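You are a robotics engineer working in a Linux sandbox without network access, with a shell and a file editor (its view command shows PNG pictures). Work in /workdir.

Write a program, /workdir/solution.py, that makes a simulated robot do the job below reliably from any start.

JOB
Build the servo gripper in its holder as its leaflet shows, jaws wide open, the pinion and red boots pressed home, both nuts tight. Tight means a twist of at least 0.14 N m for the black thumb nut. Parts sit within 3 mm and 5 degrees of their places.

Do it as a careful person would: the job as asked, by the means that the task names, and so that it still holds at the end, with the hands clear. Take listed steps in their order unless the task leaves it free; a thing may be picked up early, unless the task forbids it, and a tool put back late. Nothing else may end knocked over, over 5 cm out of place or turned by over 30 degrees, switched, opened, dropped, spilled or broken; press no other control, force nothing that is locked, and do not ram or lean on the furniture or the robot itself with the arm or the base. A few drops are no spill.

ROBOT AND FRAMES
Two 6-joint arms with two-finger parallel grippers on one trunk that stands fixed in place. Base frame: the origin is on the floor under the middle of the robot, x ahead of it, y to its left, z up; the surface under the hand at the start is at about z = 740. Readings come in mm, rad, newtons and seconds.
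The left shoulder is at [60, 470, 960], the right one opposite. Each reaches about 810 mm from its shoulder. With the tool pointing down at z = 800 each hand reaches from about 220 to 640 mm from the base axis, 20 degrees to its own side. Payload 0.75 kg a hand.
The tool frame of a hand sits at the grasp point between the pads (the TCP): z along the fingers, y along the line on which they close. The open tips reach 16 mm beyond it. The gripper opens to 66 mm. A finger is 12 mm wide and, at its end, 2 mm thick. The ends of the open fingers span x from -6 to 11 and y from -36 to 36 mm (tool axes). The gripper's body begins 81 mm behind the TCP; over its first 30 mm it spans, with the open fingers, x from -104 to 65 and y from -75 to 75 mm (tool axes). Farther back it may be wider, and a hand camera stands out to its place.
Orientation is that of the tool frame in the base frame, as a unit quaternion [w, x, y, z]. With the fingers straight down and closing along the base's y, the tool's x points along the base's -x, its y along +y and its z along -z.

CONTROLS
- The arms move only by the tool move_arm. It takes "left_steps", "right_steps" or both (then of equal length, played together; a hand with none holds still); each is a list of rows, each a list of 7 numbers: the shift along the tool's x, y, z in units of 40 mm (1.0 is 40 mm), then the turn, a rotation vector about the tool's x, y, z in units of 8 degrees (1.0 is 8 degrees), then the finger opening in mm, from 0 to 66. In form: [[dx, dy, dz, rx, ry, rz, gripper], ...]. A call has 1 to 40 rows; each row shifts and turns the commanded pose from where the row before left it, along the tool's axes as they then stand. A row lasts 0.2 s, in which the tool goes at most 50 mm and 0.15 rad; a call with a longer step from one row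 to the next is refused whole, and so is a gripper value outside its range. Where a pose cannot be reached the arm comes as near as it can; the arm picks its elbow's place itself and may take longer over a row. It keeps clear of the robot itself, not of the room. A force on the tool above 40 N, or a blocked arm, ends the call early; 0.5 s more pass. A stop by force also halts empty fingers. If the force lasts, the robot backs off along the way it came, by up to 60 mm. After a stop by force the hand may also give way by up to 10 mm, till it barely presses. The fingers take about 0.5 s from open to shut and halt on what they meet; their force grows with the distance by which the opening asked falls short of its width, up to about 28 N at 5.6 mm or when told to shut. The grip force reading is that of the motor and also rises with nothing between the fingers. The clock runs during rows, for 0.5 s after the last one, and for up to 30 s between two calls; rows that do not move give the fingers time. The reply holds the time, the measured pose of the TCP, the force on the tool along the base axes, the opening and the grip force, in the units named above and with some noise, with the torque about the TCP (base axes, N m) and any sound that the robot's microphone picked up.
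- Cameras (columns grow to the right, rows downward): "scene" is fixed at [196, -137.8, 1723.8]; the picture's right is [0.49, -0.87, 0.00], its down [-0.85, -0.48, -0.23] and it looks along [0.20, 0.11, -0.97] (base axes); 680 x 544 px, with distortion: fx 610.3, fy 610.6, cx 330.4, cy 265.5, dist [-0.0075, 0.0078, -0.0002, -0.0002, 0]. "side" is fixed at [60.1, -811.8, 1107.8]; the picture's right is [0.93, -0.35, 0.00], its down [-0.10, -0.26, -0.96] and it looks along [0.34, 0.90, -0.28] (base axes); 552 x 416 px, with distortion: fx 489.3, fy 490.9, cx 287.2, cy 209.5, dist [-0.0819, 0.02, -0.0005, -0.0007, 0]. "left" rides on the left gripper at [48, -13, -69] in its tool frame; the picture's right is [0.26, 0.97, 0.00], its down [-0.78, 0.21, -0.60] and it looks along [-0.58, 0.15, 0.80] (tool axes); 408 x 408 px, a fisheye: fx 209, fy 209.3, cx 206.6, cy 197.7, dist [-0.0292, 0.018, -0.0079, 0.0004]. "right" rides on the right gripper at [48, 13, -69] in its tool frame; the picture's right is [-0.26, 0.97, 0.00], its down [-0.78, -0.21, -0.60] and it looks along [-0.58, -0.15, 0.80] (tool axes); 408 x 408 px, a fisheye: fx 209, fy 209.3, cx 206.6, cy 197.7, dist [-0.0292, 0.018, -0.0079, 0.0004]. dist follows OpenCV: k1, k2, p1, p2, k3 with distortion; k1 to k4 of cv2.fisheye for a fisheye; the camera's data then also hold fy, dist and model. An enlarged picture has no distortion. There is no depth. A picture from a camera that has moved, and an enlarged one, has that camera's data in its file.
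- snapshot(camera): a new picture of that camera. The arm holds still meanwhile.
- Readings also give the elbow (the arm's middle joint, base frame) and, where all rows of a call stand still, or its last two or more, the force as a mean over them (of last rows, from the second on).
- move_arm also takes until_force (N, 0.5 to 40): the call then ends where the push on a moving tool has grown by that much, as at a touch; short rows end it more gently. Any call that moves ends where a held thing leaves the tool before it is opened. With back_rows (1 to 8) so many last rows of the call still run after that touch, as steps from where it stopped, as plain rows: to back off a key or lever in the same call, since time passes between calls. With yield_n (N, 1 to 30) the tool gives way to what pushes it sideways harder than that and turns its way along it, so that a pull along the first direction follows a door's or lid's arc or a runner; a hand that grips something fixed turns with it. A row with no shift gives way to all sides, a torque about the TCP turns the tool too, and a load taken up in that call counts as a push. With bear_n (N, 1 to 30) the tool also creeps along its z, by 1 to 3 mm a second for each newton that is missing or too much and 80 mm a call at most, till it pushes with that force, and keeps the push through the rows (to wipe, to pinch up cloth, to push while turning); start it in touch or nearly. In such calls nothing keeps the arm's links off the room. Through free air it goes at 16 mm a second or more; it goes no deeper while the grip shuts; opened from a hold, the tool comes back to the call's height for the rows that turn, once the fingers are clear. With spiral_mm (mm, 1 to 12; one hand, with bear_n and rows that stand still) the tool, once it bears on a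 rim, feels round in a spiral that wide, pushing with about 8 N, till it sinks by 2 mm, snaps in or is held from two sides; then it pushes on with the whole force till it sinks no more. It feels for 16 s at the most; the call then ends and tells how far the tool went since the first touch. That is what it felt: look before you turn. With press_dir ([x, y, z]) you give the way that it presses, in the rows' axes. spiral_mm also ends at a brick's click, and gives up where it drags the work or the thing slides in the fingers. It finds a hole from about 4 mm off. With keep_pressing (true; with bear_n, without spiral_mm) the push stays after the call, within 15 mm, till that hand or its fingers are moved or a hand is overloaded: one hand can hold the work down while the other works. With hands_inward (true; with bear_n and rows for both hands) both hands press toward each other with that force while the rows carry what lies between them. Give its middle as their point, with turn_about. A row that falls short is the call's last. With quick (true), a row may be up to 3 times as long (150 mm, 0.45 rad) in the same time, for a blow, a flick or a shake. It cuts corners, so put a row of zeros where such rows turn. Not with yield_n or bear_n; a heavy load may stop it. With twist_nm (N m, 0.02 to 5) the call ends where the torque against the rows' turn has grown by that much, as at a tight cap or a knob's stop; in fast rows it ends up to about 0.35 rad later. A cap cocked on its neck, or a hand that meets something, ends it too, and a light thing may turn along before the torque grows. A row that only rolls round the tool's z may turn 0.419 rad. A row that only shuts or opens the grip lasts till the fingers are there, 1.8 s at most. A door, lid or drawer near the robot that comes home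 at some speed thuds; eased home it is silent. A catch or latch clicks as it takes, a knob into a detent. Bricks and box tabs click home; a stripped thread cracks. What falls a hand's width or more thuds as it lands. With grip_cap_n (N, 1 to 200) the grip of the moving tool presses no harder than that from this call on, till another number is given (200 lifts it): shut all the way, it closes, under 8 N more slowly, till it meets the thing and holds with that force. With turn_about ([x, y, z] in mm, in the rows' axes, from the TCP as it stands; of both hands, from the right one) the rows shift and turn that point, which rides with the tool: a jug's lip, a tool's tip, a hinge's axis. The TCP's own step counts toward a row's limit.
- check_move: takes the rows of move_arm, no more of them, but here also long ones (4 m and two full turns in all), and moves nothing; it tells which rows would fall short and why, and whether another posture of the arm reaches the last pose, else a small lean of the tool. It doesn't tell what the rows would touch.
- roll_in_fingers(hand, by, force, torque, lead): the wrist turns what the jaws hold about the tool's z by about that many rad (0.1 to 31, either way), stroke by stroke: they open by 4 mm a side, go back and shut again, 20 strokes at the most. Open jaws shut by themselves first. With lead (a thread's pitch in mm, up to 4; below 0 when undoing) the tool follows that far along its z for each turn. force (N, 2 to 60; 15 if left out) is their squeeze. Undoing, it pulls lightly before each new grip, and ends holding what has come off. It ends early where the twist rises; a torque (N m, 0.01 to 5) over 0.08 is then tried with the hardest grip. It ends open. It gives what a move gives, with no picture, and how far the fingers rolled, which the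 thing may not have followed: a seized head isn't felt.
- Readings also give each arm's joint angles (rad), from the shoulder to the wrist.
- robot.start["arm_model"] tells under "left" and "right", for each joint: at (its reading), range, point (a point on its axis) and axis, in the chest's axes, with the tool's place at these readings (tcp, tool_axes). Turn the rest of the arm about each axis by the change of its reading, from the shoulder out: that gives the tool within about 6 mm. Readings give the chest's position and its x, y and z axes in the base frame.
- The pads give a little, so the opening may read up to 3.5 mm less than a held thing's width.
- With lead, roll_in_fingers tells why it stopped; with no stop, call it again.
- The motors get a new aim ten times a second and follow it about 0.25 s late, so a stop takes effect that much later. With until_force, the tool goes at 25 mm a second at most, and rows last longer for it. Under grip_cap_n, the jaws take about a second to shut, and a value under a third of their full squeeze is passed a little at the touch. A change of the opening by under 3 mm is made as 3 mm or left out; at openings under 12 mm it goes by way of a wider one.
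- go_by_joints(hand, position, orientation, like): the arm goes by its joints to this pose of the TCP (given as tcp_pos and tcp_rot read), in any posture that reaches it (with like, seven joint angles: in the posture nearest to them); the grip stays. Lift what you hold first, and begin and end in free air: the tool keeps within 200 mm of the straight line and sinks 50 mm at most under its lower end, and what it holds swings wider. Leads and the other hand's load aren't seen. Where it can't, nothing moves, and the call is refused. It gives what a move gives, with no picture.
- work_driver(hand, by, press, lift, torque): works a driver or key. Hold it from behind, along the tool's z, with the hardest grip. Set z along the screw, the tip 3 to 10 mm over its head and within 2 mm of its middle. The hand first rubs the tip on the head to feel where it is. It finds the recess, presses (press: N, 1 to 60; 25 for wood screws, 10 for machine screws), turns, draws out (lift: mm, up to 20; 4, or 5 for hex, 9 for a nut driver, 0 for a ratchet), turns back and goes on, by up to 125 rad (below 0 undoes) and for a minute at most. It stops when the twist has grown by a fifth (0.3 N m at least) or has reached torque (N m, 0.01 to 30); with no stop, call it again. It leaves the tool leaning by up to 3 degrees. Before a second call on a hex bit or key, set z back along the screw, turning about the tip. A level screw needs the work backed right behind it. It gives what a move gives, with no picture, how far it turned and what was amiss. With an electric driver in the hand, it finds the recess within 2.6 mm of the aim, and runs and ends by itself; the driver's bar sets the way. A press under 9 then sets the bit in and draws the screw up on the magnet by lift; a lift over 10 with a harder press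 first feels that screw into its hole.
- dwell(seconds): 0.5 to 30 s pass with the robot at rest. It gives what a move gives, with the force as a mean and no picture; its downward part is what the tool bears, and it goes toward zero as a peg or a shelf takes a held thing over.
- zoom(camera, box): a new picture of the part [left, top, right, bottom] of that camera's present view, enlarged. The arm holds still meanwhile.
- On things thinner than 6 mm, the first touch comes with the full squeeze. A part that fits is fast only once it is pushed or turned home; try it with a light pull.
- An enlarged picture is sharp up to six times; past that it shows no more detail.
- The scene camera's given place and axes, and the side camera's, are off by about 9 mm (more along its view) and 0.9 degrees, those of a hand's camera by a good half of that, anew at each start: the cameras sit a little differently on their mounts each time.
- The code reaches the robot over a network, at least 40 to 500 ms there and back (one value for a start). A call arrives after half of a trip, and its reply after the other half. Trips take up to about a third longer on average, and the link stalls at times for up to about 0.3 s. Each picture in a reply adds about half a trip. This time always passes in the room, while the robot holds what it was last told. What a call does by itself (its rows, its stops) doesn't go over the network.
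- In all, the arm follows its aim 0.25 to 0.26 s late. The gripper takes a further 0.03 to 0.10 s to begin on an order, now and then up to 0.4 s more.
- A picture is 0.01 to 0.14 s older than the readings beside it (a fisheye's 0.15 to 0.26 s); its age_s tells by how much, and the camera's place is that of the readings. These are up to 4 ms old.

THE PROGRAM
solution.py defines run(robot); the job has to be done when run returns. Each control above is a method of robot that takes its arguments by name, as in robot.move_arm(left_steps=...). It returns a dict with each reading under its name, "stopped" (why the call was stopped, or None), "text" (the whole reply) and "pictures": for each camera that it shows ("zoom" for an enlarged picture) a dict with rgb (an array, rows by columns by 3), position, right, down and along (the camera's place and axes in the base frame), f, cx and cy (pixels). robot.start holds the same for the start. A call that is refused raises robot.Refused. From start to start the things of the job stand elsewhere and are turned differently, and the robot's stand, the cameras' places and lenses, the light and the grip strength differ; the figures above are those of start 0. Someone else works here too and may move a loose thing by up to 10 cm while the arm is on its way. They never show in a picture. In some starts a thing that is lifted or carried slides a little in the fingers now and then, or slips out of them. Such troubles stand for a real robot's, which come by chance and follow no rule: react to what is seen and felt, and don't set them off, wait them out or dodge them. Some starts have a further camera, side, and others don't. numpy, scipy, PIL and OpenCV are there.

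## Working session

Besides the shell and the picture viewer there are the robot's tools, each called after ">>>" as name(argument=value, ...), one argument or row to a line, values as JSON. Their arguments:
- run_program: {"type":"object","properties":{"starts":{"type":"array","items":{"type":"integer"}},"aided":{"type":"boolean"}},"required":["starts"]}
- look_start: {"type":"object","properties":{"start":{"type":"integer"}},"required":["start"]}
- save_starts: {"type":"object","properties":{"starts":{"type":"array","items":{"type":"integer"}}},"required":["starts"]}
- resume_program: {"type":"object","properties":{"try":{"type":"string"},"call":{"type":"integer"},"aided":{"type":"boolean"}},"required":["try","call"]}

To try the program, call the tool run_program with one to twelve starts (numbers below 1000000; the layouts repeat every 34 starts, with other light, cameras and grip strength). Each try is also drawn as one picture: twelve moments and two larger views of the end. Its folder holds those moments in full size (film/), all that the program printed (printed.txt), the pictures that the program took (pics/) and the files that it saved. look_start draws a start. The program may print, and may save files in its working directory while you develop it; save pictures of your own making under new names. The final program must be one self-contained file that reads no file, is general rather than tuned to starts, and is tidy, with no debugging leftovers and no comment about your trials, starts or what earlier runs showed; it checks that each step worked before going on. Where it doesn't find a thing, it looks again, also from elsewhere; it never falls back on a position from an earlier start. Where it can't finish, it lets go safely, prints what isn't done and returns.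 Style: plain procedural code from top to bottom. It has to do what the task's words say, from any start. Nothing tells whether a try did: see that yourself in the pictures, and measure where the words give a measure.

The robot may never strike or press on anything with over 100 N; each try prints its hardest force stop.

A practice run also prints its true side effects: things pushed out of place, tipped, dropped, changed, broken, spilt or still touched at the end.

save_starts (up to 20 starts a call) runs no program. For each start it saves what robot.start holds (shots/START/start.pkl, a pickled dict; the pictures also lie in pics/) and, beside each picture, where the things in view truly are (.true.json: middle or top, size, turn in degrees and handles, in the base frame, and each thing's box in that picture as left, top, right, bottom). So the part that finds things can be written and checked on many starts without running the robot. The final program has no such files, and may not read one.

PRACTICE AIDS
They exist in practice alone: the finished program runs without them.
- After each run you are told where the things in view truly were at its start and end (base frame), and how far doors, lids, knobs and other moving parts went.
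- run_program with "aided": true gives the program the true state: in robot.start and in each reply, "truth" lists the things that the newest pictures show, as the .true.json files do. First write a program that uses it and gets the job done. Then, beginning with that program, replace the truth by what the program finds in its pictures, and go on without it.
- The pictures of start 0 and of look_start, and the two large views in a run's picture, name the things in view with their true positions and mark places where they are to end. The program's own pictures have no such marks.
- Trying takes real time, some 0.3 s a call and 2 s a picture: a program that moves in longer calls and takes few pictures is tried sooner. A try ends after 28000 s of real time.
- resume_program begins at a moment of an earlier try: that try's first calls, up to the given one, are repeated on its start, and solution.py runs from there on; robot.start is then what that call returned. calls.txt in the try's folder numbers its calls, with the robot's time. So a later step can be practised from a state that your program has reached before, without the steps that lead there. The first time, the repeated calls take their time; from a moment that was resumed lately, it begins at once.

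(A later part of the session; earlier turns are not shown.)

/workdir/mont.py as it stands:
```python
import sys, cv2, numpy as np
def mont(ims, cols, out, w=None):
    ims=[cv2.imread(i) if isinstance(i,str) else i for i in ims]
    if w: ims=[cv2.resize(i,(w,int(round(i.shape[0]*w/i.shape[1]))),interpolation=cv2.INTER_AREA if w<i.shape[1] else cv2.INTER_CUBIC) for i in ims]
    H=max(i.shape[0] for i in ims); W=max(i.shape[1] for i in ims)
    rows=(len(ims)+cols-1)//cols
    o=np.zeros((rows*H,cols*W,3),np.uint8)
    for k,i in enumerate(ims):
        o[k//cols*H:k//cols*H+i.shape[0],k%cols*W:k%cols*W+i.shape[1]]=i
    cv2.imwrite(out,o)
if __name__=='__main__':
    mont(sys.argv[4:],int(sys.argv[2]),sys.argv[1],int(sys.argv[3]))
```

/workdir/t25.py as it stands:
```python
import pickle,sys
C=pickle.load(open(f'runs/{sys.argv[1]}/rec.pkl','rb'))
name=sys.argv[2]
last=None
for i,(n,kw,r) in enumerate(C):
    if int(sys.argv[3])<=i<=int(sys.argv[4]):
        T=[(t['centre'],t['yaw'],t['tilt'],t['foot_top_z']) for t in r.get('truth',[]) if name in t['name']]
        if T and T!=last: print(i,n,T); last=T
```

```bash
cd /workdir && python3 t25.py 035_start77 boot 860 906 | cut -c1-220; echo; python3 t25.py 035_start71 boot 830 876 | cut -c1-220; ls runs/035_start77/dbg | tail -12; ls runs/035_start71/dbg | awk -F_ '$1>=830 && $1<=880' | tr '\n' ' '
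```

```text
860 zoom [([486.0, -94.0, 831.0], 90.0, 0, [819.0, 843.0]), ([482.0, -18.0, 861.0], 91.0, 2, [848.0, 873.0])]
862 move_arm [([486.0, -94.0, 831.0], 90.0, 0, [819.0, 843.0]), ([485.0, -17.0, 856.0], 91.0, 1, [843.0, 868.0])]
863 move_arm [([486.0, -94.0, 831.0], 90.0, 0, [819.0, 843.0]), ([484.0, -17.0, 850.0], 91.0, 1, [838.0, 862.0])]
864 move_arm [([486.0, -94.0, 831.0], 90.0, 0, [819.0, 843.0]), ([485.0, -16.0, 850.0], 91.0, 1, [837.0, 862.0])]
865 move_arm [([486.0, -94.0, 831.0], 90.0, 0, [819.0, 843.0]), ([484.0, -15.0, 839.0], 91.0, 2, [826.0, 852.0])]
868 zoom [([486.0, -94.0, 831.0], 90.0, 0, [819.0, 843.0]), ([484.0, -15.0, 839.0], 91.0, 2, [827.0, 852.0])]
869 move_arm [([486.0, -94.0, 831.0], 90.0, 0, [819.0, 843.0]), ([485.0, -17.0, 834.0], 91.0, 1, [822.0, 846.0])]
870 move_arm [([486.0, -94.0, 831.0], 90.0, 0, [819.0, 843.0]), ([485.0, -17.0, 833.0], 91.0, 0, [820.0, 845.0])]
873 move_arm [([486.0, -94.0, 831.0], 90.0, 0, [819.0, 843.0]), ([486.0, -17.0, 832.0], 91.0, 0, [820.0, 844.0])]
874 move_arm [([486.0, -94.0, 831.0], 90.0, 0, [819.0, 843.0]), ([486.0, -18.0, 833.0], 91.0, 0, [820.0, 845.0])]
875 move_arm [([486.0, -94.0, 831.0], 90.0, 0, [819.0, 843.0]), ([485.0, -15.0, 833.0], 90.0, 0, [821.0, 845.0])]
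876 move_arm [([486.0, -94.0, 831.0], 90.0, 0, [819.0, 843.0]), ([484.0, -14.0, 833.0], 90.0, 1, [821.0, 845.0])]
877 move_arm [([486.0, -94.0, 831.0], 90.0, 0, [819.0, 843.0]), ([484.0, -14.0, 833.0], 90.0, 1, [821.0, 846.0])]
878 move_arm [([486.0, -94.0, 831.0], 90.0, 0, [819.0, 843.0]), ([484.0, -14.0, 833.0], 91.0, 0, [821.0, 845.0])]
892 move_arm [([486.0, -94.0, 831.0], 90.0, 0, [819.0, 843.0]), ([485.0, -14.0, 833.0], 91.0, 1, [820.0, 845.0])]
894 move_arm [([486.0, -94.0, 831.0], 90.0, 0, [819.0, 843.0]), ([485.0, -14.0, 832.0], 91.0, 1, [820.0, 845.0])]
896 move_arm [([486.0, -94.0, 831.0], 90.0, 0, [819.0, 843.0]), ([485.0, -14.0, 832.0], 91.0, 0, [820.0, 844.0])]
897 zoom [([486.0, -94.0, 831.0], 90.0, 0, [819.0, 843.0]), ([485.0, -14.0, 832.0], 91.0, 1, [820.0, 844.0])]
898 move_arm [([486.0, -94.0, 831.0], 90.0, 0, [819.0, 843.0]), ([485.0, -14.0, 833.0], 91.0, 0, [820.0, 845.0])]

830 zoom [([536.0, 55.0, 831.0], 90.0, 0, [819.0, 843.0]), ([532.0, 140.0, 865.0], 90.0, 45, [850.0, 881.0])]
831 zoom [([536.0, 55.0, 831.0], 90.0, 0, [819.0, 843.0]), ([532.0, 140.0, 866.0], 90.0, 45, [850.0, 881.0])]
832 move_arm [([536.0, 55.0, 831.0], 90.0, 0, [819.0, 843.0]), ([535.0, 134.0, 864.0], 92.0, 52, [849.0, 878.0])]
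833 move_arm [([536.0, 55.0, 831.0], 90.0, 0, [819.0, 843.0]), ([538.0, 133.0, 866.0], 92.0, 52, [851.0, 881.0])]
834 move_arm [([536.0, 55.0, 831.0], 90.0, 0, [819.0, 843.0]), ([536.0, 135.0, 860.0], 91.0, 53, [846.0, 875.0])]
835 move_arm [([536.0, 55.0, 831.0], 90.0, 0, [819.0, 843.0]), ([536.0, 134.0, 860.0], 91.0, 53, [845.0, 875.0])]
836 move_arm [([536.0, 55.0, 831.0], 90.0, 0, [819.0, 843.0]), ([535.0, 134.0, 854.0], 90.0, 53, [840.0, 869.0])]
837 move_arm [([536.0, 55.0, 831.0], 90.0, 0, [819.0, 843.0]), ([534.0, 135.0, 851.0], 90.0, 53, [837.0, 866.0])]
839 zoom [([536.0, 55.0, 831.0], 90.0, 0, [819.0, 843.0]), ([534.0, 135.0, 851.0], 90.0, 53, [836.0, 866.0])]
841 move_arm [([536.0, 54.0, 831.0], 90.0, 0, [819.0, 843.0]), ([537.0, 134.0, 850.0], 90.0, 53, [835.0, 864.0])]
842 move_arm [([536.0, 54.0, 831.0], 90.0, 0, [819.0, 843.0]), ([538.0, 134.0, 849.0], 89.0, 54, [834.0, 864.0])]
843 move_arm [([536.0, 54.0, 831.0], 90.0, 0, [819.0, 843.0]), ([536.0, 137.0, 844.0], 88.0, 52, [829.0, 859.0])]
844 move_arm [([536.0, 54.0, 831.0], 90.0, 0, [819.0, 843.0]), ([537.0, 136.0, 843.0], 89.0, 52, [828.0, 858.0])]
845 zoom [([536.0, 54.0, 831.0], 90.0, 0, [819.0, 843.0]), ([537.0, 136.0, 843.0], 88.0, 52, [828.0, 858.0])]
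846 zoom [([536.0, 54.0, 831.0], 90.0, 0, [819.0, 843.0]), ([537.0, 136.0, 843.0], 89.0, 52, [828.0, 858.0])]
847 move_arm [([536.0, 54.0, 831.0], 90.0, 0, [819.0, 843.0]), ([537.0, 140.0, 835.0], 89.0, 37, [820.0, 851.0])]
848 move_arm [([536.0, 54.0, 831.0], 90.0, 0, [819.0, 843.0]), ([537.0, 141.0, 835.0], 89.0, 37, [820.0, 850.0])]
849 move_arm [([536.0, 54.0, 831.0], 90.0, 0, [819.0, 843.0]), ([536.0, 142.0, 833.0], 90.0, 36, [817.0, 848.0])]
850 move_arm [([536.0, 54.0, 831.0], 90.0, 0, [819.0, 843.0]), ([535.0, 142.0, 833.0], 91.0, 36, [818.0, 849.0])]
851 move_arm [([536.0, 54.0, 831.0], 90.0, 0, [819.0, 843.0]), ([535.0, 142.0, 833.0], 91.0, 36, [818.0, 848.0])]
852 move_arm [([536.0, 54.0, 831.0], 90.0, 0, [819.0, 843.0]), ([535.0, 142.0, 811.0], 90.0, 38, [796.0, 826.0])]
868 move_arm [([536.0, 54.0, 831.0], 90.0, 0, [819.0, 843.0]), ([536.0, 147.0, 805.0], 91.0, 6, [792.0, 818.0])]
869 move_arm [([536.0, 54.0, 831.0], 90.0, 0, [819.0, 843.0]), ([474.0, 199.0, 754.0], 133.0, 91, [740.0, 767.0])]
870 move_arm [([536.0, 54.0, 831.0], 90.0, 0, [819.0, 843.0]), ([477.0, 197.0, 751.0], 131.0, 90, [740.0, 763.0])]
map_184.png
map_235.png
map_286.png
map_330.png
map_352.png
map_402.png
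map_565.png
map_64.png
map_726.png
map_771.png
map_838.png
map_90.png
0830_232_in_hand.jpg 0831_233_refine.jpg 0838_234_peek_peck.jpg 0839_235_in_hand.jpg 0840_236_refine.jpg 0845_237_in_hand.jpg 0846_238_refine.jpg 0855_239_peek_let_go.jpg 0856_240_refine.jpg 0857_241_built.jpg 0859_242_refine.jpg 0860_243_built.jpg 0873_244_peek_pushed.jpg 0876_245_refine.jpg 0877_246_built.jpg 0879_247_refine.jpg 0880_248_built.jpg 
```

```bash
cd /workdir && python3 t25.py 035_start71 boot 802 832 | cut -c1-220 | sed 's/(\[536.0, 5[45].0, 831.0\], 90.0, 0, \[819.0, 843.0\]),//'; awk '$1>=803 && $1<=836' runs/035_start71/log.txt | cut -c1-200; ls runs/035_start71/dbg | awk -F_ '$1>=803 && $1<=830' | tr '\n' ' '
```

```text
802 move_arm [ ([513.0, 234.0, 749.0], 177.0, 90, [740.0, 759.0])]
817 move_arm [ ([512.0, 234.0, 751.0], -140.0, 89, [741.0, 760.0])]
818 move_arm [ ([512.0, 234.0, 751.0], -139.0, 89, [741.0, 760.0])]
819 move_arm [ ([514.0, 233.0, 777.0], -154.0, 89, [768.0, 787.0])]
820 zoom [ ([514.0, 233.0, 778.0], -154.0, 89, [768.0, 787.0])]
821 move_arm [ ([513.0, 234.0, 871.0], -159.0, 89, [861.0, 881.0])]
822 move_arm [ ([533.0, 128.0, 927.0], 89.0, 4, [914.0, 940.0])]
823 move_arm [ ([535.0, 129.0, 877.0], 90.0, 1, [865.0, 890.0])]
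824 zoom [ ([535.0, 129.0, 877.0], 90.0, 1, [865.0, 889.0])]
828 move_arm [ ([532.0, 140.0, 866.0], 90.0, 45, [850.0, 881.0])]
829 zoom [ ([532.0, 140.0, 865.0], 90.0, 45, [850.0, 881.0])]
831 zoom [ ([532.0, 140.0, 866.0], 90.0, 45, [850.0, 881.0])]
832 move_arm [ ([535.0, 134.0, 864.0], 92.0, 52, [849.0, 878.0])]
803 1179 refine scene found 0.54 n 479 surprise 0.2 [0.1 0.2 0.1 -0. -0. 0.1]
804 1179 built boot scene found 0.68 n 157 [-0.6 -0.2 0.1 -0.4 0.1 0.1]
804 1179 jaw 40.2300753325896 [([542.0, 80.0, 814.0], -90.0, 0, [789.0, 839.0]), ([529.0, 104.0, 814.0], 90.0, 0, [789.0, 839.0])] []
804 1179 STEP boot [([536.0, 55.0, 831.0], 90.0, 0, [819.0, 843.0]), ([513.0, 234.0, 749.0], 177.0, 90, [740.0, 759.0])] []
804 1179 CHECKPOINT done boot cpu 120
806 1179 refine scene found 0.54 n 495 surprise 0.0 [0. 0. 0.1 -0. -0. -0. ]
806 1179 fixtures 700.0 [array([209., -96.])]
807 1179 refine scene found 0.53 n 495 surprise 0.0 [0. 0. 0. -0. -0. -0.]
808 1179 built rack scene found 0.74 n 207 [-5.7 0.8 0.7 0.1 -0. 0. ]
808 1179 plan boot part 0.0 seat 0.2 direct 6.3 best 6.3 left build at [0. 0. 15.] z [0.94 0. -0.34] x [0.34 0. 0.94] None
809 1190 TRAVEL SHORT None (array([3.2 , -1.17, 11.82]), array([-0.01, -0.02, 0. ]))
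810 1190 refine left found 0.71 n 158 surprise 1.9 [-0.7 1.9 -0.9 0.4 0. -0.5]
810 1190 part boot True [-0.3 1.4 0. 0. 0. -0.5]
812 1192 sink 14 [0.1 -2.1 0.2] [2. -2. 4.]
813 1193 sink 5 [3. -1.2 2.6] [-14. 7. 4.]
814 1194 sink 0 [-0.5 0.9 1.8] [4. -1. 2.]
815 1195 settle [0.7 -0.5 1.1] [3. -2. -6.]
816 1195 refine left found 0.68 n 156 surprise 1.8 [-0.9 0.2 0.6 0.2 0.4 0.1]
816 1195 part boot True [-0.9 0. 0. 0. 0. 0. ]
818 1198 gripped 18.0 22.5 [([536.0, 55.0, 831.0], 90.0, 0, [819.0, 843.0]), ([512.0, 234.0, 751.0], -139.0, 89, [741.0, 760.0])]
818 1198 slip [-0.9 -0.4 4.6 -0.5 -0.6 -0.3]
820 1200 in hand found 0.67 n 102 [0.3 -0.1 -1. -0.8 0.6 -1.1]
824 1212 in hand found 0.51 n 102 [-0.1 -0. -0. 0.1 0.8 -0.1]
825 1212 in hand found 0.67 n 81 [3. -1.7 8.8 1.6 44.8 -0. ]
826 1212 refine left found 0.34 n 193 surprise 0.7 [0.4 0.1 0.3 0.1 -0. -0.2]
827 1212 built rack left found 0.54 n 225 [-0.1 0.2 1.5 -0.2 0.5 -0.2]
828 1219 sink 11 [1.4 -0.5 3.2] [-13. 4. -0.]
829 1219 in hand found 0.41 n 77 [-1.8 0.1 -0.8 -0.2 -1.3 0.1]
830 1219 in hand found 0.62 n 69 [-5.3 1.6 -2.7 -1. 7.9 0.1]
831 1219 refine left found 0.45 n 242 surprise 0.4 [0.1 -0.4 0. 0. 0. -0.1]
832 1221 sink 5 [-0.4 0.6 -1.6] [-14. 7. -0.]
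832 1221  aim [0.75 -0.06] [0.2 0. 0. ] h 6.6
833 1222  aim [-1.55 0.79] [0.3 0.5 0. ] h 9.5
834 1223  aim [-0.59 -0.52] [-0.3 -0.3 -0.1] h 3.3
835 1224  aim [-0.28 -0.27] [-0.3 -0.3 0.1] h 3.0
836 1225 peck (0, 0) 3.5 [0.2 -0.7 -2.8 -0.8 0.5 -0.2] [0. -0. 4.]
0803_219_refine.jpg 0804_220_built.jpg 0806_221_refine.jpg 0807_222_refine.jpg 0808_223_built.jpg 0810_224_refine.jpg 0816_225_refine.jpg 0820_226_in_hand.jpg 0824_227_in_hand.jpg 0825_228_in_hand.jpg 0826_229_refine.jpg 0827_230_built.jpg 0829_231_in_hand.jpg 0830_232_in_hand.jpg 
```

```bash
cd /workdir && cat src/j_handling.py
```

```text
# ---------------------------------------------------------------------------
# Taking parts and setting them down
# ---------------------------------------------------------------------------

LOOK_HEIGHT = 45.0

# The shifts and turns of the tool frame in which a part can slide between the pads.
ALONG_PADS = np.array([1, 0, 1, 0, 1, 0])

# The hardest squeeze for each kind, in newtons. A rubber boot has to stay open for its post.
SQUEEZE = {kind: 200 for kind in HOLDS} | {"boot": 9}


def held_shape(arm):
    """The shape of the held part. A rubber boot is as narrow as the fingers squash it."""
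    if arm["holds"]["kind"] != "boot":
        return SHAPES[arm["holds"]["kind"]]
    squashed = np.abs(arm["in hand"][1, :2]) > 0.9
    return boot_shape(np.where(squashed, np.minimum(arm["opening"] + 0.3, BOOT_SIZE), BOOT_SIZE))


def look_in_hand(work, arm, mm, degrees):
    """Find how the part sits in the fingers, searching farther if it has slid. Tells whether it was found."""
    kind, shape, before = arm["holds"]["kind"], held_shape(arm), arm["in hand"]
    tool, best = inverse(true_mount(work, arm)), {"found": 0.0}
    pivot = tool @ shift(TIP)
    about_up = (true_tool(work, arm)[2, :3] if arm["grasp"]["use"] == "askew" else np.zeros(3)) * 15 * DEG
    for mm, degrees, turns in ((mm, degrees, 1), (7, 9, 5)):
        view = take_view(work, arm["hand"], apply(true_tool(work, arm) @ before, shape["corners"]), 3 + 2 * mm)
        starts = [np.eye(4)] + [turn(axis * k) for axis in (np.array([0, degrees * DEG, 0]), about_up)
                                for k in range(-turns, turns + 1) if k and axis.any()]
        screens = hand_screens(work, view, load=False)
        screens += placed(inverse(true_camera(work, view)) @ holder_pose(work), built_bodies(work))
        fit = locate(view, [(shape, tool @ before)], pivot,
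                     spread([mm, 0.8, mm], [1.0 + 8 * about_up.any(), 2 * degrees, 1.0 + 8 * about_up.any()]), screens,
                     [about(pivot, start) for start in starts], 2.5 * mm, keep=2 + turns)
        note("in hand", "found %.2f n %d" % (fit["found"], fit["count"]), six(from_six(fit["six"])))  #D
        sketch(view, "in hand", [(shape, fit["motion"] @ tool @ before)], screens)  #D
        if fit["count"] > 20 and fit["found"] > best["found"] + 0.04:
            best = fit
        if best["found"] > max(1.3 * EDGES_NEEDED[kind], 0.8 * arm["best found"]):
            break
    if best["found"] < max(EDGES_NEEDED[kind], 0.55 * arm["best found"]):
        return False
    arm["in hand"], arm["best found"] = about(shift(TIP), from_six(best["six"])) @ before, best["found"]
    return True


def grasp_pose(work, arm, part, grasp):
    """Where the tool has to be for the grasp and how far it may open; or None, if the grasp does not work there."""
    bodies = obstacles(work, but=part)
    choices = [(*best_hold(work, arm, part["kind"], part["pose"], grasp, bodies, gap - less, lenient=True), gap, more)
               for gap, more in ((APPROACH_GAP, 0), (TIGHT_GAP, TIGHT_COST)) for less in (0, 1)]
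    cost, part["pose"], gap, _ = min(choices, key=lambda choice: choice[0] + choice[3])
    return None if cost > 29 else (part["pose"] @ grasp["pose"], min(grasp["width"] + 2 * gap, WIDE_OPEN))


def grip(work, arm, kind):
    """Shut the fingers on a part. Gives their opening."""
    set_grip(work, arm, 0, 2, grip_cap_n=SQUEEZE[kind])
    for _ in range(3 if SQUEEZE[kind] < 28 else 0):
        before = arm["opening"]
        if before - set_grip(work, arm, 0, 2) < 0.6:
            break
    return arm["opening"]


def hover_over(work, arm, part, grasp):
    """Bring the hand over a loose part and look where it lies now. Gives the grasp's pose and opening, or None."""
    approach = grasp_pose(work, arm, part, grasp)
    for _ in range(3):
        if approach is None:
            break
        travel(work, arm, lifted(approach[0], LOOK_HEIGHT), WIDE_OPEN)
        off = look_at_part(work, arm["hand"], part, 5, 8)
        if off is not None and off > 2:
            off = look_at_part(work, arm["hand"], part, 1.5, 3)
        if off is None:
            lose(part)
            break
        approach = grasp_pose(work, arm, part, grasp)
        if approach is not None and np.linalg.norm(miss(work, arm, approach[0])[1]) < 35 * DEG:
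            return approach
    return None


def squared_up(in_hand):
    """A box that is gripped askew turns till its nearest face lies against a pad."""
    normal = max([*in_hand[:3, :3].T, *-in_hand[:3, :3].T], key=lambda normal: normal[1])
    return about(shift(TIP), turn(unit(np.cross(normal, [0, 1, 0])) * np.arccos(min(normal[1], 1)))) @ in_hand


def pick_up(work, arm, part, grasp):
    """Take a loose part and lift it off the table. Tells whether it is seen in the fingers."""
    make_room(work, arm)
    approach = hover_over(work, arm, part, grasp)
    if approach is None:
        return False
    pose, opening = approach
    glide(work, arm, lifted(pose, 24), 6.0, opening)
    if settle(work, arm, pose, (14, 5, 0)):
        look_at_part(work, arm["hand"], part, 1.5, 3)
        width = grip(work, arm, part["kind"])
        note("gripped", width, grasp["width"], truth(part["kind"]))  #D
        if max(grasp["width"] * (1 if grasp["use"] == "build" else 0.6) - 5.5, 0.3) < width < grasp["width"] + 1.5:
            slip = to_six(inverse(true_tool(work, arm) @ shift(TIP)) @ part["pose"] @ grasp["pose"] @ shift(TIP))
            note("slip", six(from_six(slip)))  #D
            in_hand = about(shift(TIP), from_six(slip * ALONG_PADS)) @ inverse(grasp["pose"])
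            has_turned = width < grasp["width"] - (9 if part["kind"] == "boot" else 4)
            arm.update({"holds": part, "width": width, "grasp": grasp, "best found": 0.0,
                        "in hand": squared_up(in_hand) if has_turned else in_hand})
            part["state"] = "held"
            glide(work, arm, lifted(true_tool(work, arm), 25), 6.0)
            return look_in_hand(work, arm, 1.0, 1.5)
        set_grip(work, arm, opening)
    glide(work, arm, within_reach(arm, lifted(true_tool(work, arm), 30)), 8.0)
    lose(part)
    return False


def carrying_to(arm, pose):
    """Where the tool has to be for the held part to have this pose."""
    return pose @ inverse(arm["in hand"])


def hold_for(work, arm, pose):
    """The cost of having the held part at a pose, and the pose, turned as its symmetry allows and as the hand needs it.

    The hold counts as the planned one unless the part has slid in the fingers.
    """
    grasp = arm["grasp"]
    slid = to_six(inverse(grasp["pose"] @ shift(TIP)) @ inverse(arm["in hand"]) @ shift(TIP))
    if np.linalg.norm(slid[[3, 5]]) < 11 * DEG:
        slid = slid * ALONG_PADS
    if np.linalg.norm(slid[:3]) > 5.5 or np.linalg.norm(slid[3:]) > 5 * DEG:
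        grasp = dict(grasp, pose=grasp["pose"] @ about(shift(TIP), from_six(slid)))
    return best_hold(work, arm, arm["holds"]["kind"], pose, grasp, obstacles(work), RELEASE_GAP - 1, lenient=True)


def let_go(work, arm, width):
    """Open the fingers a little and draw them off upward."""
    ease_off(work, arm)
    start = true_tool(work, arm)
    set_grip(work, arm, min(width + 2 * RELEASE_GAP + 2, WIDE_OPEN), grip_cap_n=200)
    note("opened", miss(work, arm, start)[0].round(1), arm["force"].round())  #D
    arm.update(holds=None, bound=False)
    nudge(work, arm, lifted(start, 8))
    glide(work, arm, within_reach(arm, lifted(start, 40)), 8.0)


def any_spot(work, arm):
    """The best pose on the free mat for the part as it is held."""
    part = arm["holds"]
    as_taken = shift(-part["pose"][:3, 3]) @ part["pose"]
    choices = [(hold_for(work, arm, spot)[0] + 8 * (rest is as_taken), spot) for place in free_places(work, part)[:6]
               for rest in [*RESTS[part["kind"]], as_taken] for spot in lying_at(work, part["kind"], place, [rest], 30)]
    return min(choices, key=lambda choice: choice[0], default=(0, part["pose"]))[1]


def lower_onto(work, arm, spot, seen):
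    """Lower the held part onto a spot of the table. Tells whether it got there or met something on the way."""
    pose = carrying_to(arm, spot)
    lowest = apply(pose, np.vstack([HAND_CORNERS, finger_points(arm["width"])]))[:, 2].min()
    pose = lifted(pose, max(0.0, table_height(work) + 1 - lowest))
    if seen:
        sink(work, arm, pose, (14, 4))
    arm["bound"] = True
    sink(work, arm, pose, (-2.5,) if seen else np.arange(25.5, -3, -4))
    return arm["force"][2] > 7 or miss(work, arm, pose)[0][2] > -5


def set_down(work, arm, spot=None):
    """Stand the held part on the table; by touch alone, if it is not seen in the fingers.

    A boot that was held askew is looked for anew, since it is easily taken for one that lies a quarter turn off.
    """
    part = arm["holds"]
    for tries_left in (3, 2, 1, 0):
        if spot is None or hold_for(work, arm, spot)[0] > 29:
            spot = any_spot(work, arm)
        spot = hold_for(work, arm, spot)[1]
        travel(work, arm, lifted(carrying_to(arm, spot), 30))
        seen = look_in_hand(work, arm, 2.5, 4)
        if tries_left > 1 and hold_for(work, arm, spot)[0] > 29:
            continue
        if lower_onto(work, arm, spot, seen) or not tries_left:
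            break
        note("SET DOWN SHORT", six(spot))  #D
        work["shunned"].append(middle_of(part["kind"], spot)[:2])
        arm["bound"], spot = False, None
    let_go(work, arm, max(arm["width"], arm["grasp"]["width"] - 1))
    part.update(state="loose", pose=spot)
    sure = seen and (part["kind"], arm["grasp"]["use"]) != ("boot", "askew")
    if not sure or look_at_part(work, arm["hand"], part, 3, 6) is None:
        lose(part)


def free_hands(work):
    """After a slip or a failed try: set down what the fingers still pinch, and go clear."""
    for arm in work["arms"].values():
        while arm["holds"]:
            part, arm["width"] = arm["holds"], 0.0
            try:
                ease_off(work, arm)
                arm["bound"] = False
                if set_grip(work, arm, 0, 3) > 1.0:
                    arm["width"] = arm["opening"]
                    glide(work, arm, within_reach(arm, lifted(true_tool(work, arm), 25)), 6.0)
                    set_down(work, arm)
                else:
                    arm["holds"] = None
                    lose(part)
            except Slipped:
                continue
        arm["bound"] = False
        rise(work, arm)
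```

```bash
cd /workdir && python3 mont.py v/a.png 4 400 runs/035_start71/dbg/082[0459]*in_hand.jpg runs/035_start71/dbg/0830*in_hand.jpg runs/035_start71/dbg/0845*in_hand.jpg runs/035_start71/dbg/0857*built.jpg runs/035_start71/dbg/0860*built.jpg
```

```text
(no output)
```

View /workdir/v/a.png

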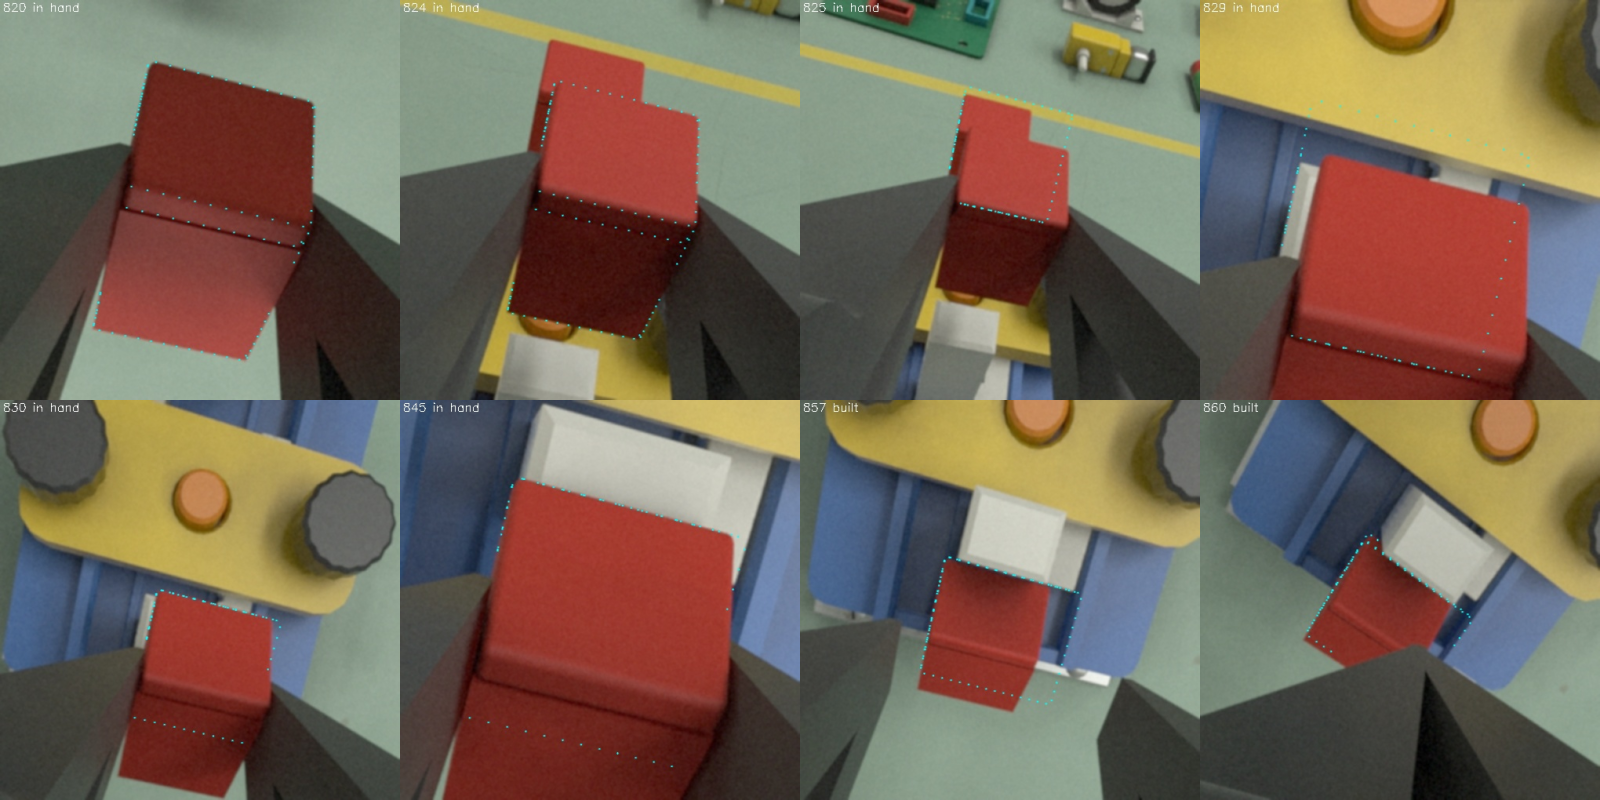

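```bash
cd /workdir && cat src/d_vision.py; cat t74.py; cat t75.py; grep -n "def covered_by" -A14 src/*.py; grep -n "def coloured" -B12 -A12 src/i_survey.py; grep -n "def hand_screens" -A16 src/*.py
```

```text
# ---------------------------------------------------------------------------
# Finding a known shape in a picture. A body is a pair (shape, pose).
# ---------------------------------------------------------------------------

def make_view(picture):
    """An enlarged picture with its lens and its colour gradients."""
    rgb = cv2.GaussianBlur(np.asarray(picture["rgb"], np.float32), (0, 0), 0.8)
    red, green, blue = np.moveaxis(rgb, 2, 0)
    tones = np.dstack([(red + green + blue) / 3, (red - green) * 0.9, (red + green - 2 * blue) * 0.5])
    level = cv2.GaussianBlur(tones[..., 0], (0, 0), 7)[..., None] + 25
    gradients = np.dstack([cv2.Sobel(tones, cv2.CV_32F, 1, 0), cv2.Sobel(tones, cv2.CV_32F, 0, 1)]) / (8 * level)
    grain = float(np.median(np.linalg.norm(gradients[::3, ::3], axis=2)))
    return {"rgb": rgb, "gradients": gradients, "faint": 0.003 + 1.5 * grain,
            "f": picture["f"], "centre": np.array([picture["cx"], picture["cy"]]),
            "size": np.array(rgb.shape[1::-1])}


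def project(view, points):
    """Pixels of points that are given in the camera's frame."""
    return points[..., :2] / np.maximum(points[..., 2:], 1e-3) * view["f"] + view["centre"]


def sample(image, pixels):
    pixels = np.asarray(pixels, np.float32)
    flat = pixels.reshape(-1, 2)
    padded = np.vstack([flat, np.zeros((-len(flat) % 256 + 256, 2), np.float32)]).reshape(-1, 256, 2)
    values = cv2.remap(image, padded, None, cv2.INTER_LINEAR, borderMode=cv2.BORDER_REPLICATE)
    return values.reshape(-1, *image.shape[2:])[:len(flat)].reshape(*pixels.shape[:-1], *image.shape[2:])


def in_picture(view, points, margin=3):
    pixels = project(view, points)
    return (points[:, 2] > 10) & np.all((pixels > margin) & (pixels < view["size"] - 1 - margin), axis=1)


def blocked(bodies, points, grow=-0.2):
    """Whether the bodies stand between the camera and each point (all in the camera's frame)."""
    result = np.zeros(len(points), bool)
    for shape, pose in bodies:
        planes, starts = shape["solids"]
        normals = planes[:, :3] @ pose[:3, :3].T
        at_camera = planes[:, 3] - normals @ pose[:3, 3] - grow
        rate = points @ normals.T
        rate[np.abs(rate) < 1e-9] = 1e-9
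        crossing = -at_camera / rate
        enter = np.maximum.reduceat(np.where(rate < 0, crossing, 0), starts, axis=1)
        leave = np.minimum.reduceat(np.where(rate > 0, crossing, 1), starts, axis=1)
        result |= np.any(np.maximum(enter, 0) < np.minimum(leave, 1), axis=1)
    return result


def seen_edges(view, bodies, screens=(), most=600):
    """Edge samples of the bodies that nothing hides, in the camera's frame."""
    edges = []
    for shape, pose in bodies:
        eye = inverse(pose)[:3, 3]
        own = [shape["edges"]]
        for x, y, radius, z0, z1 in shape["rounds"]:
            away = np.hypot(eye[0] - x, eye[1] - y)
            if away > 1.2 * radius:
                for side in (-1, 1):
                    a = np.arctan2(eye[1] - y, eye[0] - x) + side * np.arccos(radius / away)
                    foot = [x + radius * np.cos(a), y + radius * np.sin(a)]
                    own.append(segment([*foot, z0], [*foot, z1]))
        own = np.vstack(own)
        edges.append(np.hstack([apply(pose, own[:, :3]), own[:, 3:] @ pose[:3, :3].T]))
    edges = np.vstack(edges)
    edges = edges[in_picture(view, edges[:, :3])]
    edges = edges[np.linalg.norm(np.cross(unit(edges[:, :3]), edges[:, 3:]), axis=1) > 0.25]
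    edges = edges[::1 + len(edges) // (3 * most)]
    edges = edges[~blocked(bodies, edges[:, :3])]
    edges = edges[~blocked(screens, edges[:, :3], grow=0.6)]
    return edges[::1 + len(edges) // (2 * most)]


def edge_pixels(view, edges):
    """Where the edge samples lie in the picture, and their normals there."""
    pixels = project(view, edges[:, :3])
    along = unit(project(view, edges[:, :3] + 0.1 * edges[:, 3:]) - pixels)
    return pixels, along[:, ::-1] * [1, -1]


def edge_strength(view, pixels, normals):
    """Change of colour across the normals, and the part of it that runs the wrong way."""
    gradient = np.concatenate([sample(view["gradients"][..., :3], pixels),
                               sample(view["gradients"][..., 3:], pixels)], axis=-1)
    nx, ny = normals[..., :1], normals[..., 1:]
    across = np.linalg.norm(gradient[..., :3] * nx + gradient[..., 3:] * ny, axis=-1)
    along = np.linalg.norm(gradient[..., :3] * ny - gradient[..., 3:] * nx, axis=-1)
    return across, along


def match_edges(view, pixels, normals, reach):
    """For each sample the offset to the likeliest edge along its normal, and its merit."""
    offsets = np.arange(-24, 25) * max(0.5, reach / 20)
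    offsets = offsets[np.abs(offsets) <= reach + 1]
    across, along = edge_strength(view, pixels[:, None] + offsets[:, None] * normals[:, None], normals[:, None])
    clear = np.maximum(across - 1.3 * along, 0)
    merit = clear ** 2 / (clear ** 2 + view["faint"] ** 2) * (0.75 + 0.25 * clear / (clear + 8 * view["faint"]))
    merit[:, 1:-1] *= (across[:, 1:-1] >= across[:, :-2]) & (across[:, 1:-1] >= across[:, 2:])
    merit[:, [0, -1]] = 0
    best = np.clip(np.argmax(merit * np.exp(-(offsets / reach) ** 2), axis=1), 1, len(offsets) - 2)
    rows = np.arange(len(pixels))
    before, at, after = (across[rows, best + k] for k in (-1, 0, 1))
    fine = np.clip((before - after) / (2 * np.minimum(before - 2 * at + after, -1e-9)), -0.5, 0.5)
    return offsets[best] + fine * (offsets[1] - offsets[0]), merit[rows, best]


def pixel_slopes(view, points, normals, pivot):
    """How far samples move along their normals for small shifts and turns about the pivot."""
    depth = points[:, 2:]
    pull = np.hstack([normals, -np.sum(normals * points[:, :2], axis=1, keepdims=True) / depth]) * view["f"] / depth
    return np.hstack([pull @ pivot[:3, :3], np.cross(points - pivot[:3, 3], pull) @ pivot[:3, :3]])


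def fit_edges(view, bodies, pivot, doubt, screens=(), start=None, reaches=(9, 6, 4, 3, 2, 2)):
    """Move the bodies as one, about the pivot, till their edges lie on the picture's.

    All poses are in the camera's frame. doubt is the covariance of the given place, along the
    pivot's axes. Gives the motion, the share of edges found, and the information that they hold.
    """
    motion, trust = np.eye(4) if start is None else start, np.linalg.inv(doubt)
    result = {"motion": motion, "six": np.zeros(6), "found": 0.0, "count": 0, "information": np.zeros((6, 6))}
    for reach in reaches:
        edges = seen_edges(view, [(shape, motion @ pose) for shape, pose in bodies], screens)
        if len(edges) < 12:
            return dict(result, found=0.0)
        pixels, normals = edge_pixels(view, edges)
        offset, merit = match_edges(view, pixels, normals, reach)
        slopes = pixel_slopes(view, edges[:, :3], normals, motion @ pivot)
        so_far = to_six(inverse(pivot) @ motion @ pivot)
        worth = min(1.0, 40 / len(edges)) / max(0.5, reach / 5) ** 2
        step = np.zeros(6)
        for width in (1.2, 0.8, 0.6, 0.5):
            left_over = (offset - slopes @ step) / max(width * reach, 1.2)
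            weight = worth * merit * np.maximum(1 - left_over ** 2, 0) ** 2
            information = slopes.T @ (slopes * weight[:, None])
            step = np.linalg.solve(information + trust, slopes.T @ (weight * offset) - trust @ so_far)
        motion = motion @ pivot @ from_six(step) @ inverse(pivot)
        near = np.exp(-((offset - slopes @ step) / 1.3) ** 2)
        result = {"motion": motion, "six": to_six(inverse(pivot) @ motion @ pivot),
                  "found": float(np.mean(merit * near)), "count": len(edges), "information": information}
    return result


def direction_maps(view, coarse):
    """For eight edge directions, how well an edge near each pixel agrees (every coarse-th pixel)."""
    if ("maps", coarse) not in view:
        gx, gy = view["gradients"][..., :3], view["gradients"][..., 3:]
        xx, xy, yy = (gx * gx).sum(2), (gx * gy).sum(2), (gy * gy).sum(2)
        maps = []
        for a in np.arange(8) * np.pi / 8:
            across = xx * np.cos(a) ** 2 + xy * np.sin(2 * a) + yy * np.sin(a) ** 2
            clear = np.maximum(across - 4 * (xx + yy - across), 0).astype(np.float32)
            merit = cv2.dilate(clear / (clear + (2 * view["faint"]) ** 2), np.ones((coarse | 1, coarse | 1)))
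            maps.append(cv2.GaussianBlur(merit, (0, 0), 0.6 * coarse)[::coarse, ::coarse])
        view["maps", coarse] = np.array(maps, np.float32)
    return view["maps", coarse]


def best_shift(view, pixels, normals, radius, coarse=3):
    """The shift in the picture, within the radius, that puts the most samples on edges."""
    span = int(radius / coarse) + 1
    maps = np.pad(direction_maps(view, coarse), ((0, 0), (span, span + 1), (span, span + 1)))
    bins = np.round(np.arctan2(normals[:, 1], normals[:, 0]) * 8 / np.pi).astype(int) % 8
    score = np.zeros((2 * span + 1, 2 * span + 1), np.float32)
    for (column, row), which in zip(np.round(pixels / coarse).astype(int), bins):
        score += maps[which, row:row + 2 * span + 1, column:column + 2 * span + 1]
    steps = np.arange(-span, span + 1)
    score *= (1 - 0.12 * (steps[:, None] ** 2 + steps ** 2) / span ** 2) / len(pixels)
    row, column = np.unravel_index(np.argmax(score), score.shape)
    return np.array([steps[column], steps[row]]) * coarse, float(score[row, column])


def locate(view, bodies, pivot, doubt, screens=(), starts=None, radius=0.0, keep=3):
    """Like fit_edges, from several starting motions, each first slid by up to radius mm."""
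    trials = []
    for start in starts or [np.eye(4)]:
        edges = seen_edges(view, [(shape, start @ pose) for shape, pose in bodies], screens, most=150)
        if len(edges) < 12:
            continue
        middle = np.median(edges[:, :3], axis=0)
        moved, score = best_shift(view, *edge_pixels(view, edges), radius * view["f"] / middle[2])
        target = unit(middle + [*(moved * middle[2] / view["f"]), 0]) * np.linalg.norm(middle)
        trials.append((score, shift(target - middle) @ start))
    trials.sort(key=lambda trial: -trial[0])
    fits = [fit_edges(view, bodies, pivot, doubt, screens, start) for _, start in trials[:keep]]
    fits.append(fit_edges(view, bodies, pivot, doubt, screens, (starts or [None])[0]))
    return max(fits, key=lambda fit: fit["found"] * min(1.0, fit["count"] / 40))


# replays a run and dumps the views of boots and of built parts
from replay import *
import base
run=sys.argv[1]; os.makedirs('/tmp/rp/'+run,exist_ok=True); os.chdir('/tmp/rp/'+run)
OUT=[]; LAST={}
tv=base.take_view
def take(work,camera,*a,**k):
    v=tv(work,camera,*a,**k); LAST['v']=v; LAST['eye']=true_camera(work,v); LAST['screens']=hand_screens(work,v); LAST['n']=DEV['n']; return v
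base.take_view=take
def slim(v): return {'rgb':np.uint8(v['raw']),'f':v['f'],'cx':v['centre'][0],'cy':v['centre'][1]}
mv=base.make_view
def make(p): return dict(mv(p),raw=p['rgb'])
base.make_view=make
lp=base.look_at_part
def look_part(work,camera,part,mm,deg):
    before=part['pose']; r=lp(work,camera,part,mm,deg)
    if part['kind']=='boot': OUT.append(dict(what='part',n=LAST['n'],camera=camera,pic=slim(LAST['v']),eye=LAST['eye'],screens=LAST['screens'],before=before,after=part['pose'],r=r,bodies=obstacles(work,but=part,fixtures=False),table=table_height(work),truth=truth('boot')))
    return r
base.look_at_part=look_part
lh=base.look_in_hand
def look_hand(work,arm,mm,deg):
    r=lh(work,arm,mm,deg)
    if arm['holds']['kind']=='boot': OUT.append(dict(what='hand',n=LAST['n'],camera=arm['hand'],pic=slim(LAST['v']),eye=LAST['eye'],screens=hand_screens(work,LAST['v'],load=False),pose=inverse(true_mount(work,arm))@arm['in hand'],shape=held_shape(arm),r=r,use=arm['grasp']['use'],found=arm['best found'],bodies=placed(holder_pose(work),built_bodies(work)),truth=truth('boot')))
    return r
base.look_in_hand=look_hand
lb=base.look_at_built
def look_built(work,camera,part,heights=(0,)):
    r=lb(work,camera,part,heights)
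    OUT.append(dict(what='built',kind=part['kind'],n=LAST['n'],camera=camera,pic=slim(LAST['v']),eye=LAST['eye'],screens=LAST['screens'],pose=holder_pose(work)@part['seat'],r=r,bodies=placed(holder_pose(work),built_bodies(work,but=part)),truth=truth(part['kind'])))
    return r
base.look_at_built=look_built
mc=base.mark_colours
def mark(v):
    OUT.append(dict(what='mat',n=DEV['n'],camera=v['camera'],pic=slim(v))) if sum(o['what']=='mat' for o in OUT)<2 else None
    return mc(v)
base.mark_colours=mark
try: dev_run(Replay(run),base.run)
except Exception as e: print('ended',repr(e)[:200])
pickle.dump(OUT,open('/tmp/rp/%s.pkl'%run,'wb')); print(run,len(OUT),DEV['n'])
from base import *
L=[];ims=[]
for f in sorted(glob.glob('/tmp/rp/034_*.pkl')):
    run=f[-6:-4]
    for o in pickle.load(open(f,'rb')):
        if o['what']!='built' or o['kind']!='boot': continue
        v=mark_colours(make_view(o['pic'])); k=o['kind']; tc=inverse(o['eye'])
        pose=o['pose']@from_six(o['r'] if o['r'] is not None else np.zeros(6))
        z=lambda: np.zeros(v['rgb'].shape[:2],np.uint8)
        own=paint(z(),v,[(SHAPES[k],tc@pose)])>paint(z(),v,o['screens'])
        s=coloured(v,['red'])[own].mean()
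        L.append((round(float(s),2),run,o['n'],o['camera'][0],o['r'] is not None))
        if .1<s<.85 and run!='40':
            im=draw(v,[(SHAPES[k],tc@pose)],o['screens']); cv2.putText(im,'%s %d %.2f'%(run,o['n'],s),(3,14),0,.5,(255,255,255),1); cv2.imwrite('/tmp/b%d.png'%len(ims),im); ims.append('/tmp/b%d.png'%len(ims))
L.sort(); print(L[:36]); 
if ims: mont('v/a.png',4,400,ims[:12]) if False else os.system('python3 mont.py v/a.png 4 400 '+' '.join(ims[:12]))
print(len(ims))
src/i_survey.py:116:def covered_by(work, view, bodies, grow=0):
src/i_survey.py-117-    """The pixels of a view that bodies of the room cover, and so many more all round."""
src/i_survey.py-118-    mask = paint(np.zeros(view["rgb"].shape[:2], np.uint8), view, placed(inverse(true_camera(work, view)), bodies))
src/i_survey.py-119-    return grown(mask, 2 * grow + 1) > 0
src/i_survey.py-120-
src/i_survey.py-121-
src/i_survey.py-122-def shapes_of(kind):
src/i_survey.py-123-    return [SHAPES["holder"], SHAPES["housing"]] if kind == "holder" else [SHAPES[kind]]
src/i_survey.py-124-
src/i_survey.py-125-
src/i_survey.py-126-def bodies_of(kind, pose):
src/i_survey.py-127-    return [(shape, pose) for shape in shapes_of(kind)]
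src/i_survey.py-128-
src/i_survey.py-129-
src/i_survey.py-130-def scan(work, view, kind, poses, radius, grain):
80-    return view
81-
82-
83-def grown(mask, size):
84-    return cv2.dilate(np.uint8(mask), np.ones((size, size)))
85-
86-
87-def opened(mask, size):
88-    """The mask without what is narrower than so many pixels."""
89-    return cv2.morphologyEx(np.uint8(mask), cv2.MORPH_OPEN, np.ones((size, size)))
90-
91-
92:def coloured(view, names):
93-    return np.isin(view["colours"], [list(TONES).index(name) for name in names])
94-
95-
96-def without(view, mask):
97-    """The view with bare mat in place of what the mask covers."""
98-    return dict(view, colours=np.where(mask, list(TONES).index("mat"), view["colours"]))
99-
100-
101-def on_level(view, camera, pixel, height):
102-    """The point of the room at that height which a pixel shows."""
103-    ray = camera[:3, :3] @ [*((pixel - view["centre"]) / view["f"]), 1]
104-    return camera[:3, 3] + ray * (height - camera[2, 3]) / ray[2]
src/f_calibration.py:176:def hand_screens(work, view, load=True):
src/f_calibration.py-177-    """The fingers, and what they hold, in the frame of their own camera."""
src/f_calibration.py-178-    arm = work["arms"].get(view["camera"])
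src/f_calibration.py-179-    if arm is None:
src/f_calibration.py-180-        return []
src/f_calibration.py-181-    tool = inverse(true_mount(work, arm))
src/f_calibration.py-182-    screens = finger_bodies(tool, arm["opening"])
src/f_calibration.py-183-    if load and arm["holds"]:
src/f_calibration.py-184-        screens.append((SHAPES[arm["holds"]["kind"]], tool @ arm["in hand"]))
src/f_calibration.py-185-    return screens
src/f_calibration.py-186-
src/f_calibration.py-187-
src/f_calibration.py-188-def look_at_fingers(work, arm):
src/f_calibration.py-189-    """Learn how the hand's camera sits, from the open fingers."""
src/f_calibration.py-190-    bodies = finger_bodies(np.eye(4), arm["opening"])
src/f_calibration.py-191-    tips = [[x, side * 45, z] for side in SIDES for x, z in ((12, 16), (-8, -8))]
src/f_calibration.py-192-    view = take_view(work, arm["hand"], apply(true_tool(work, arm), tips), margin=10)
```

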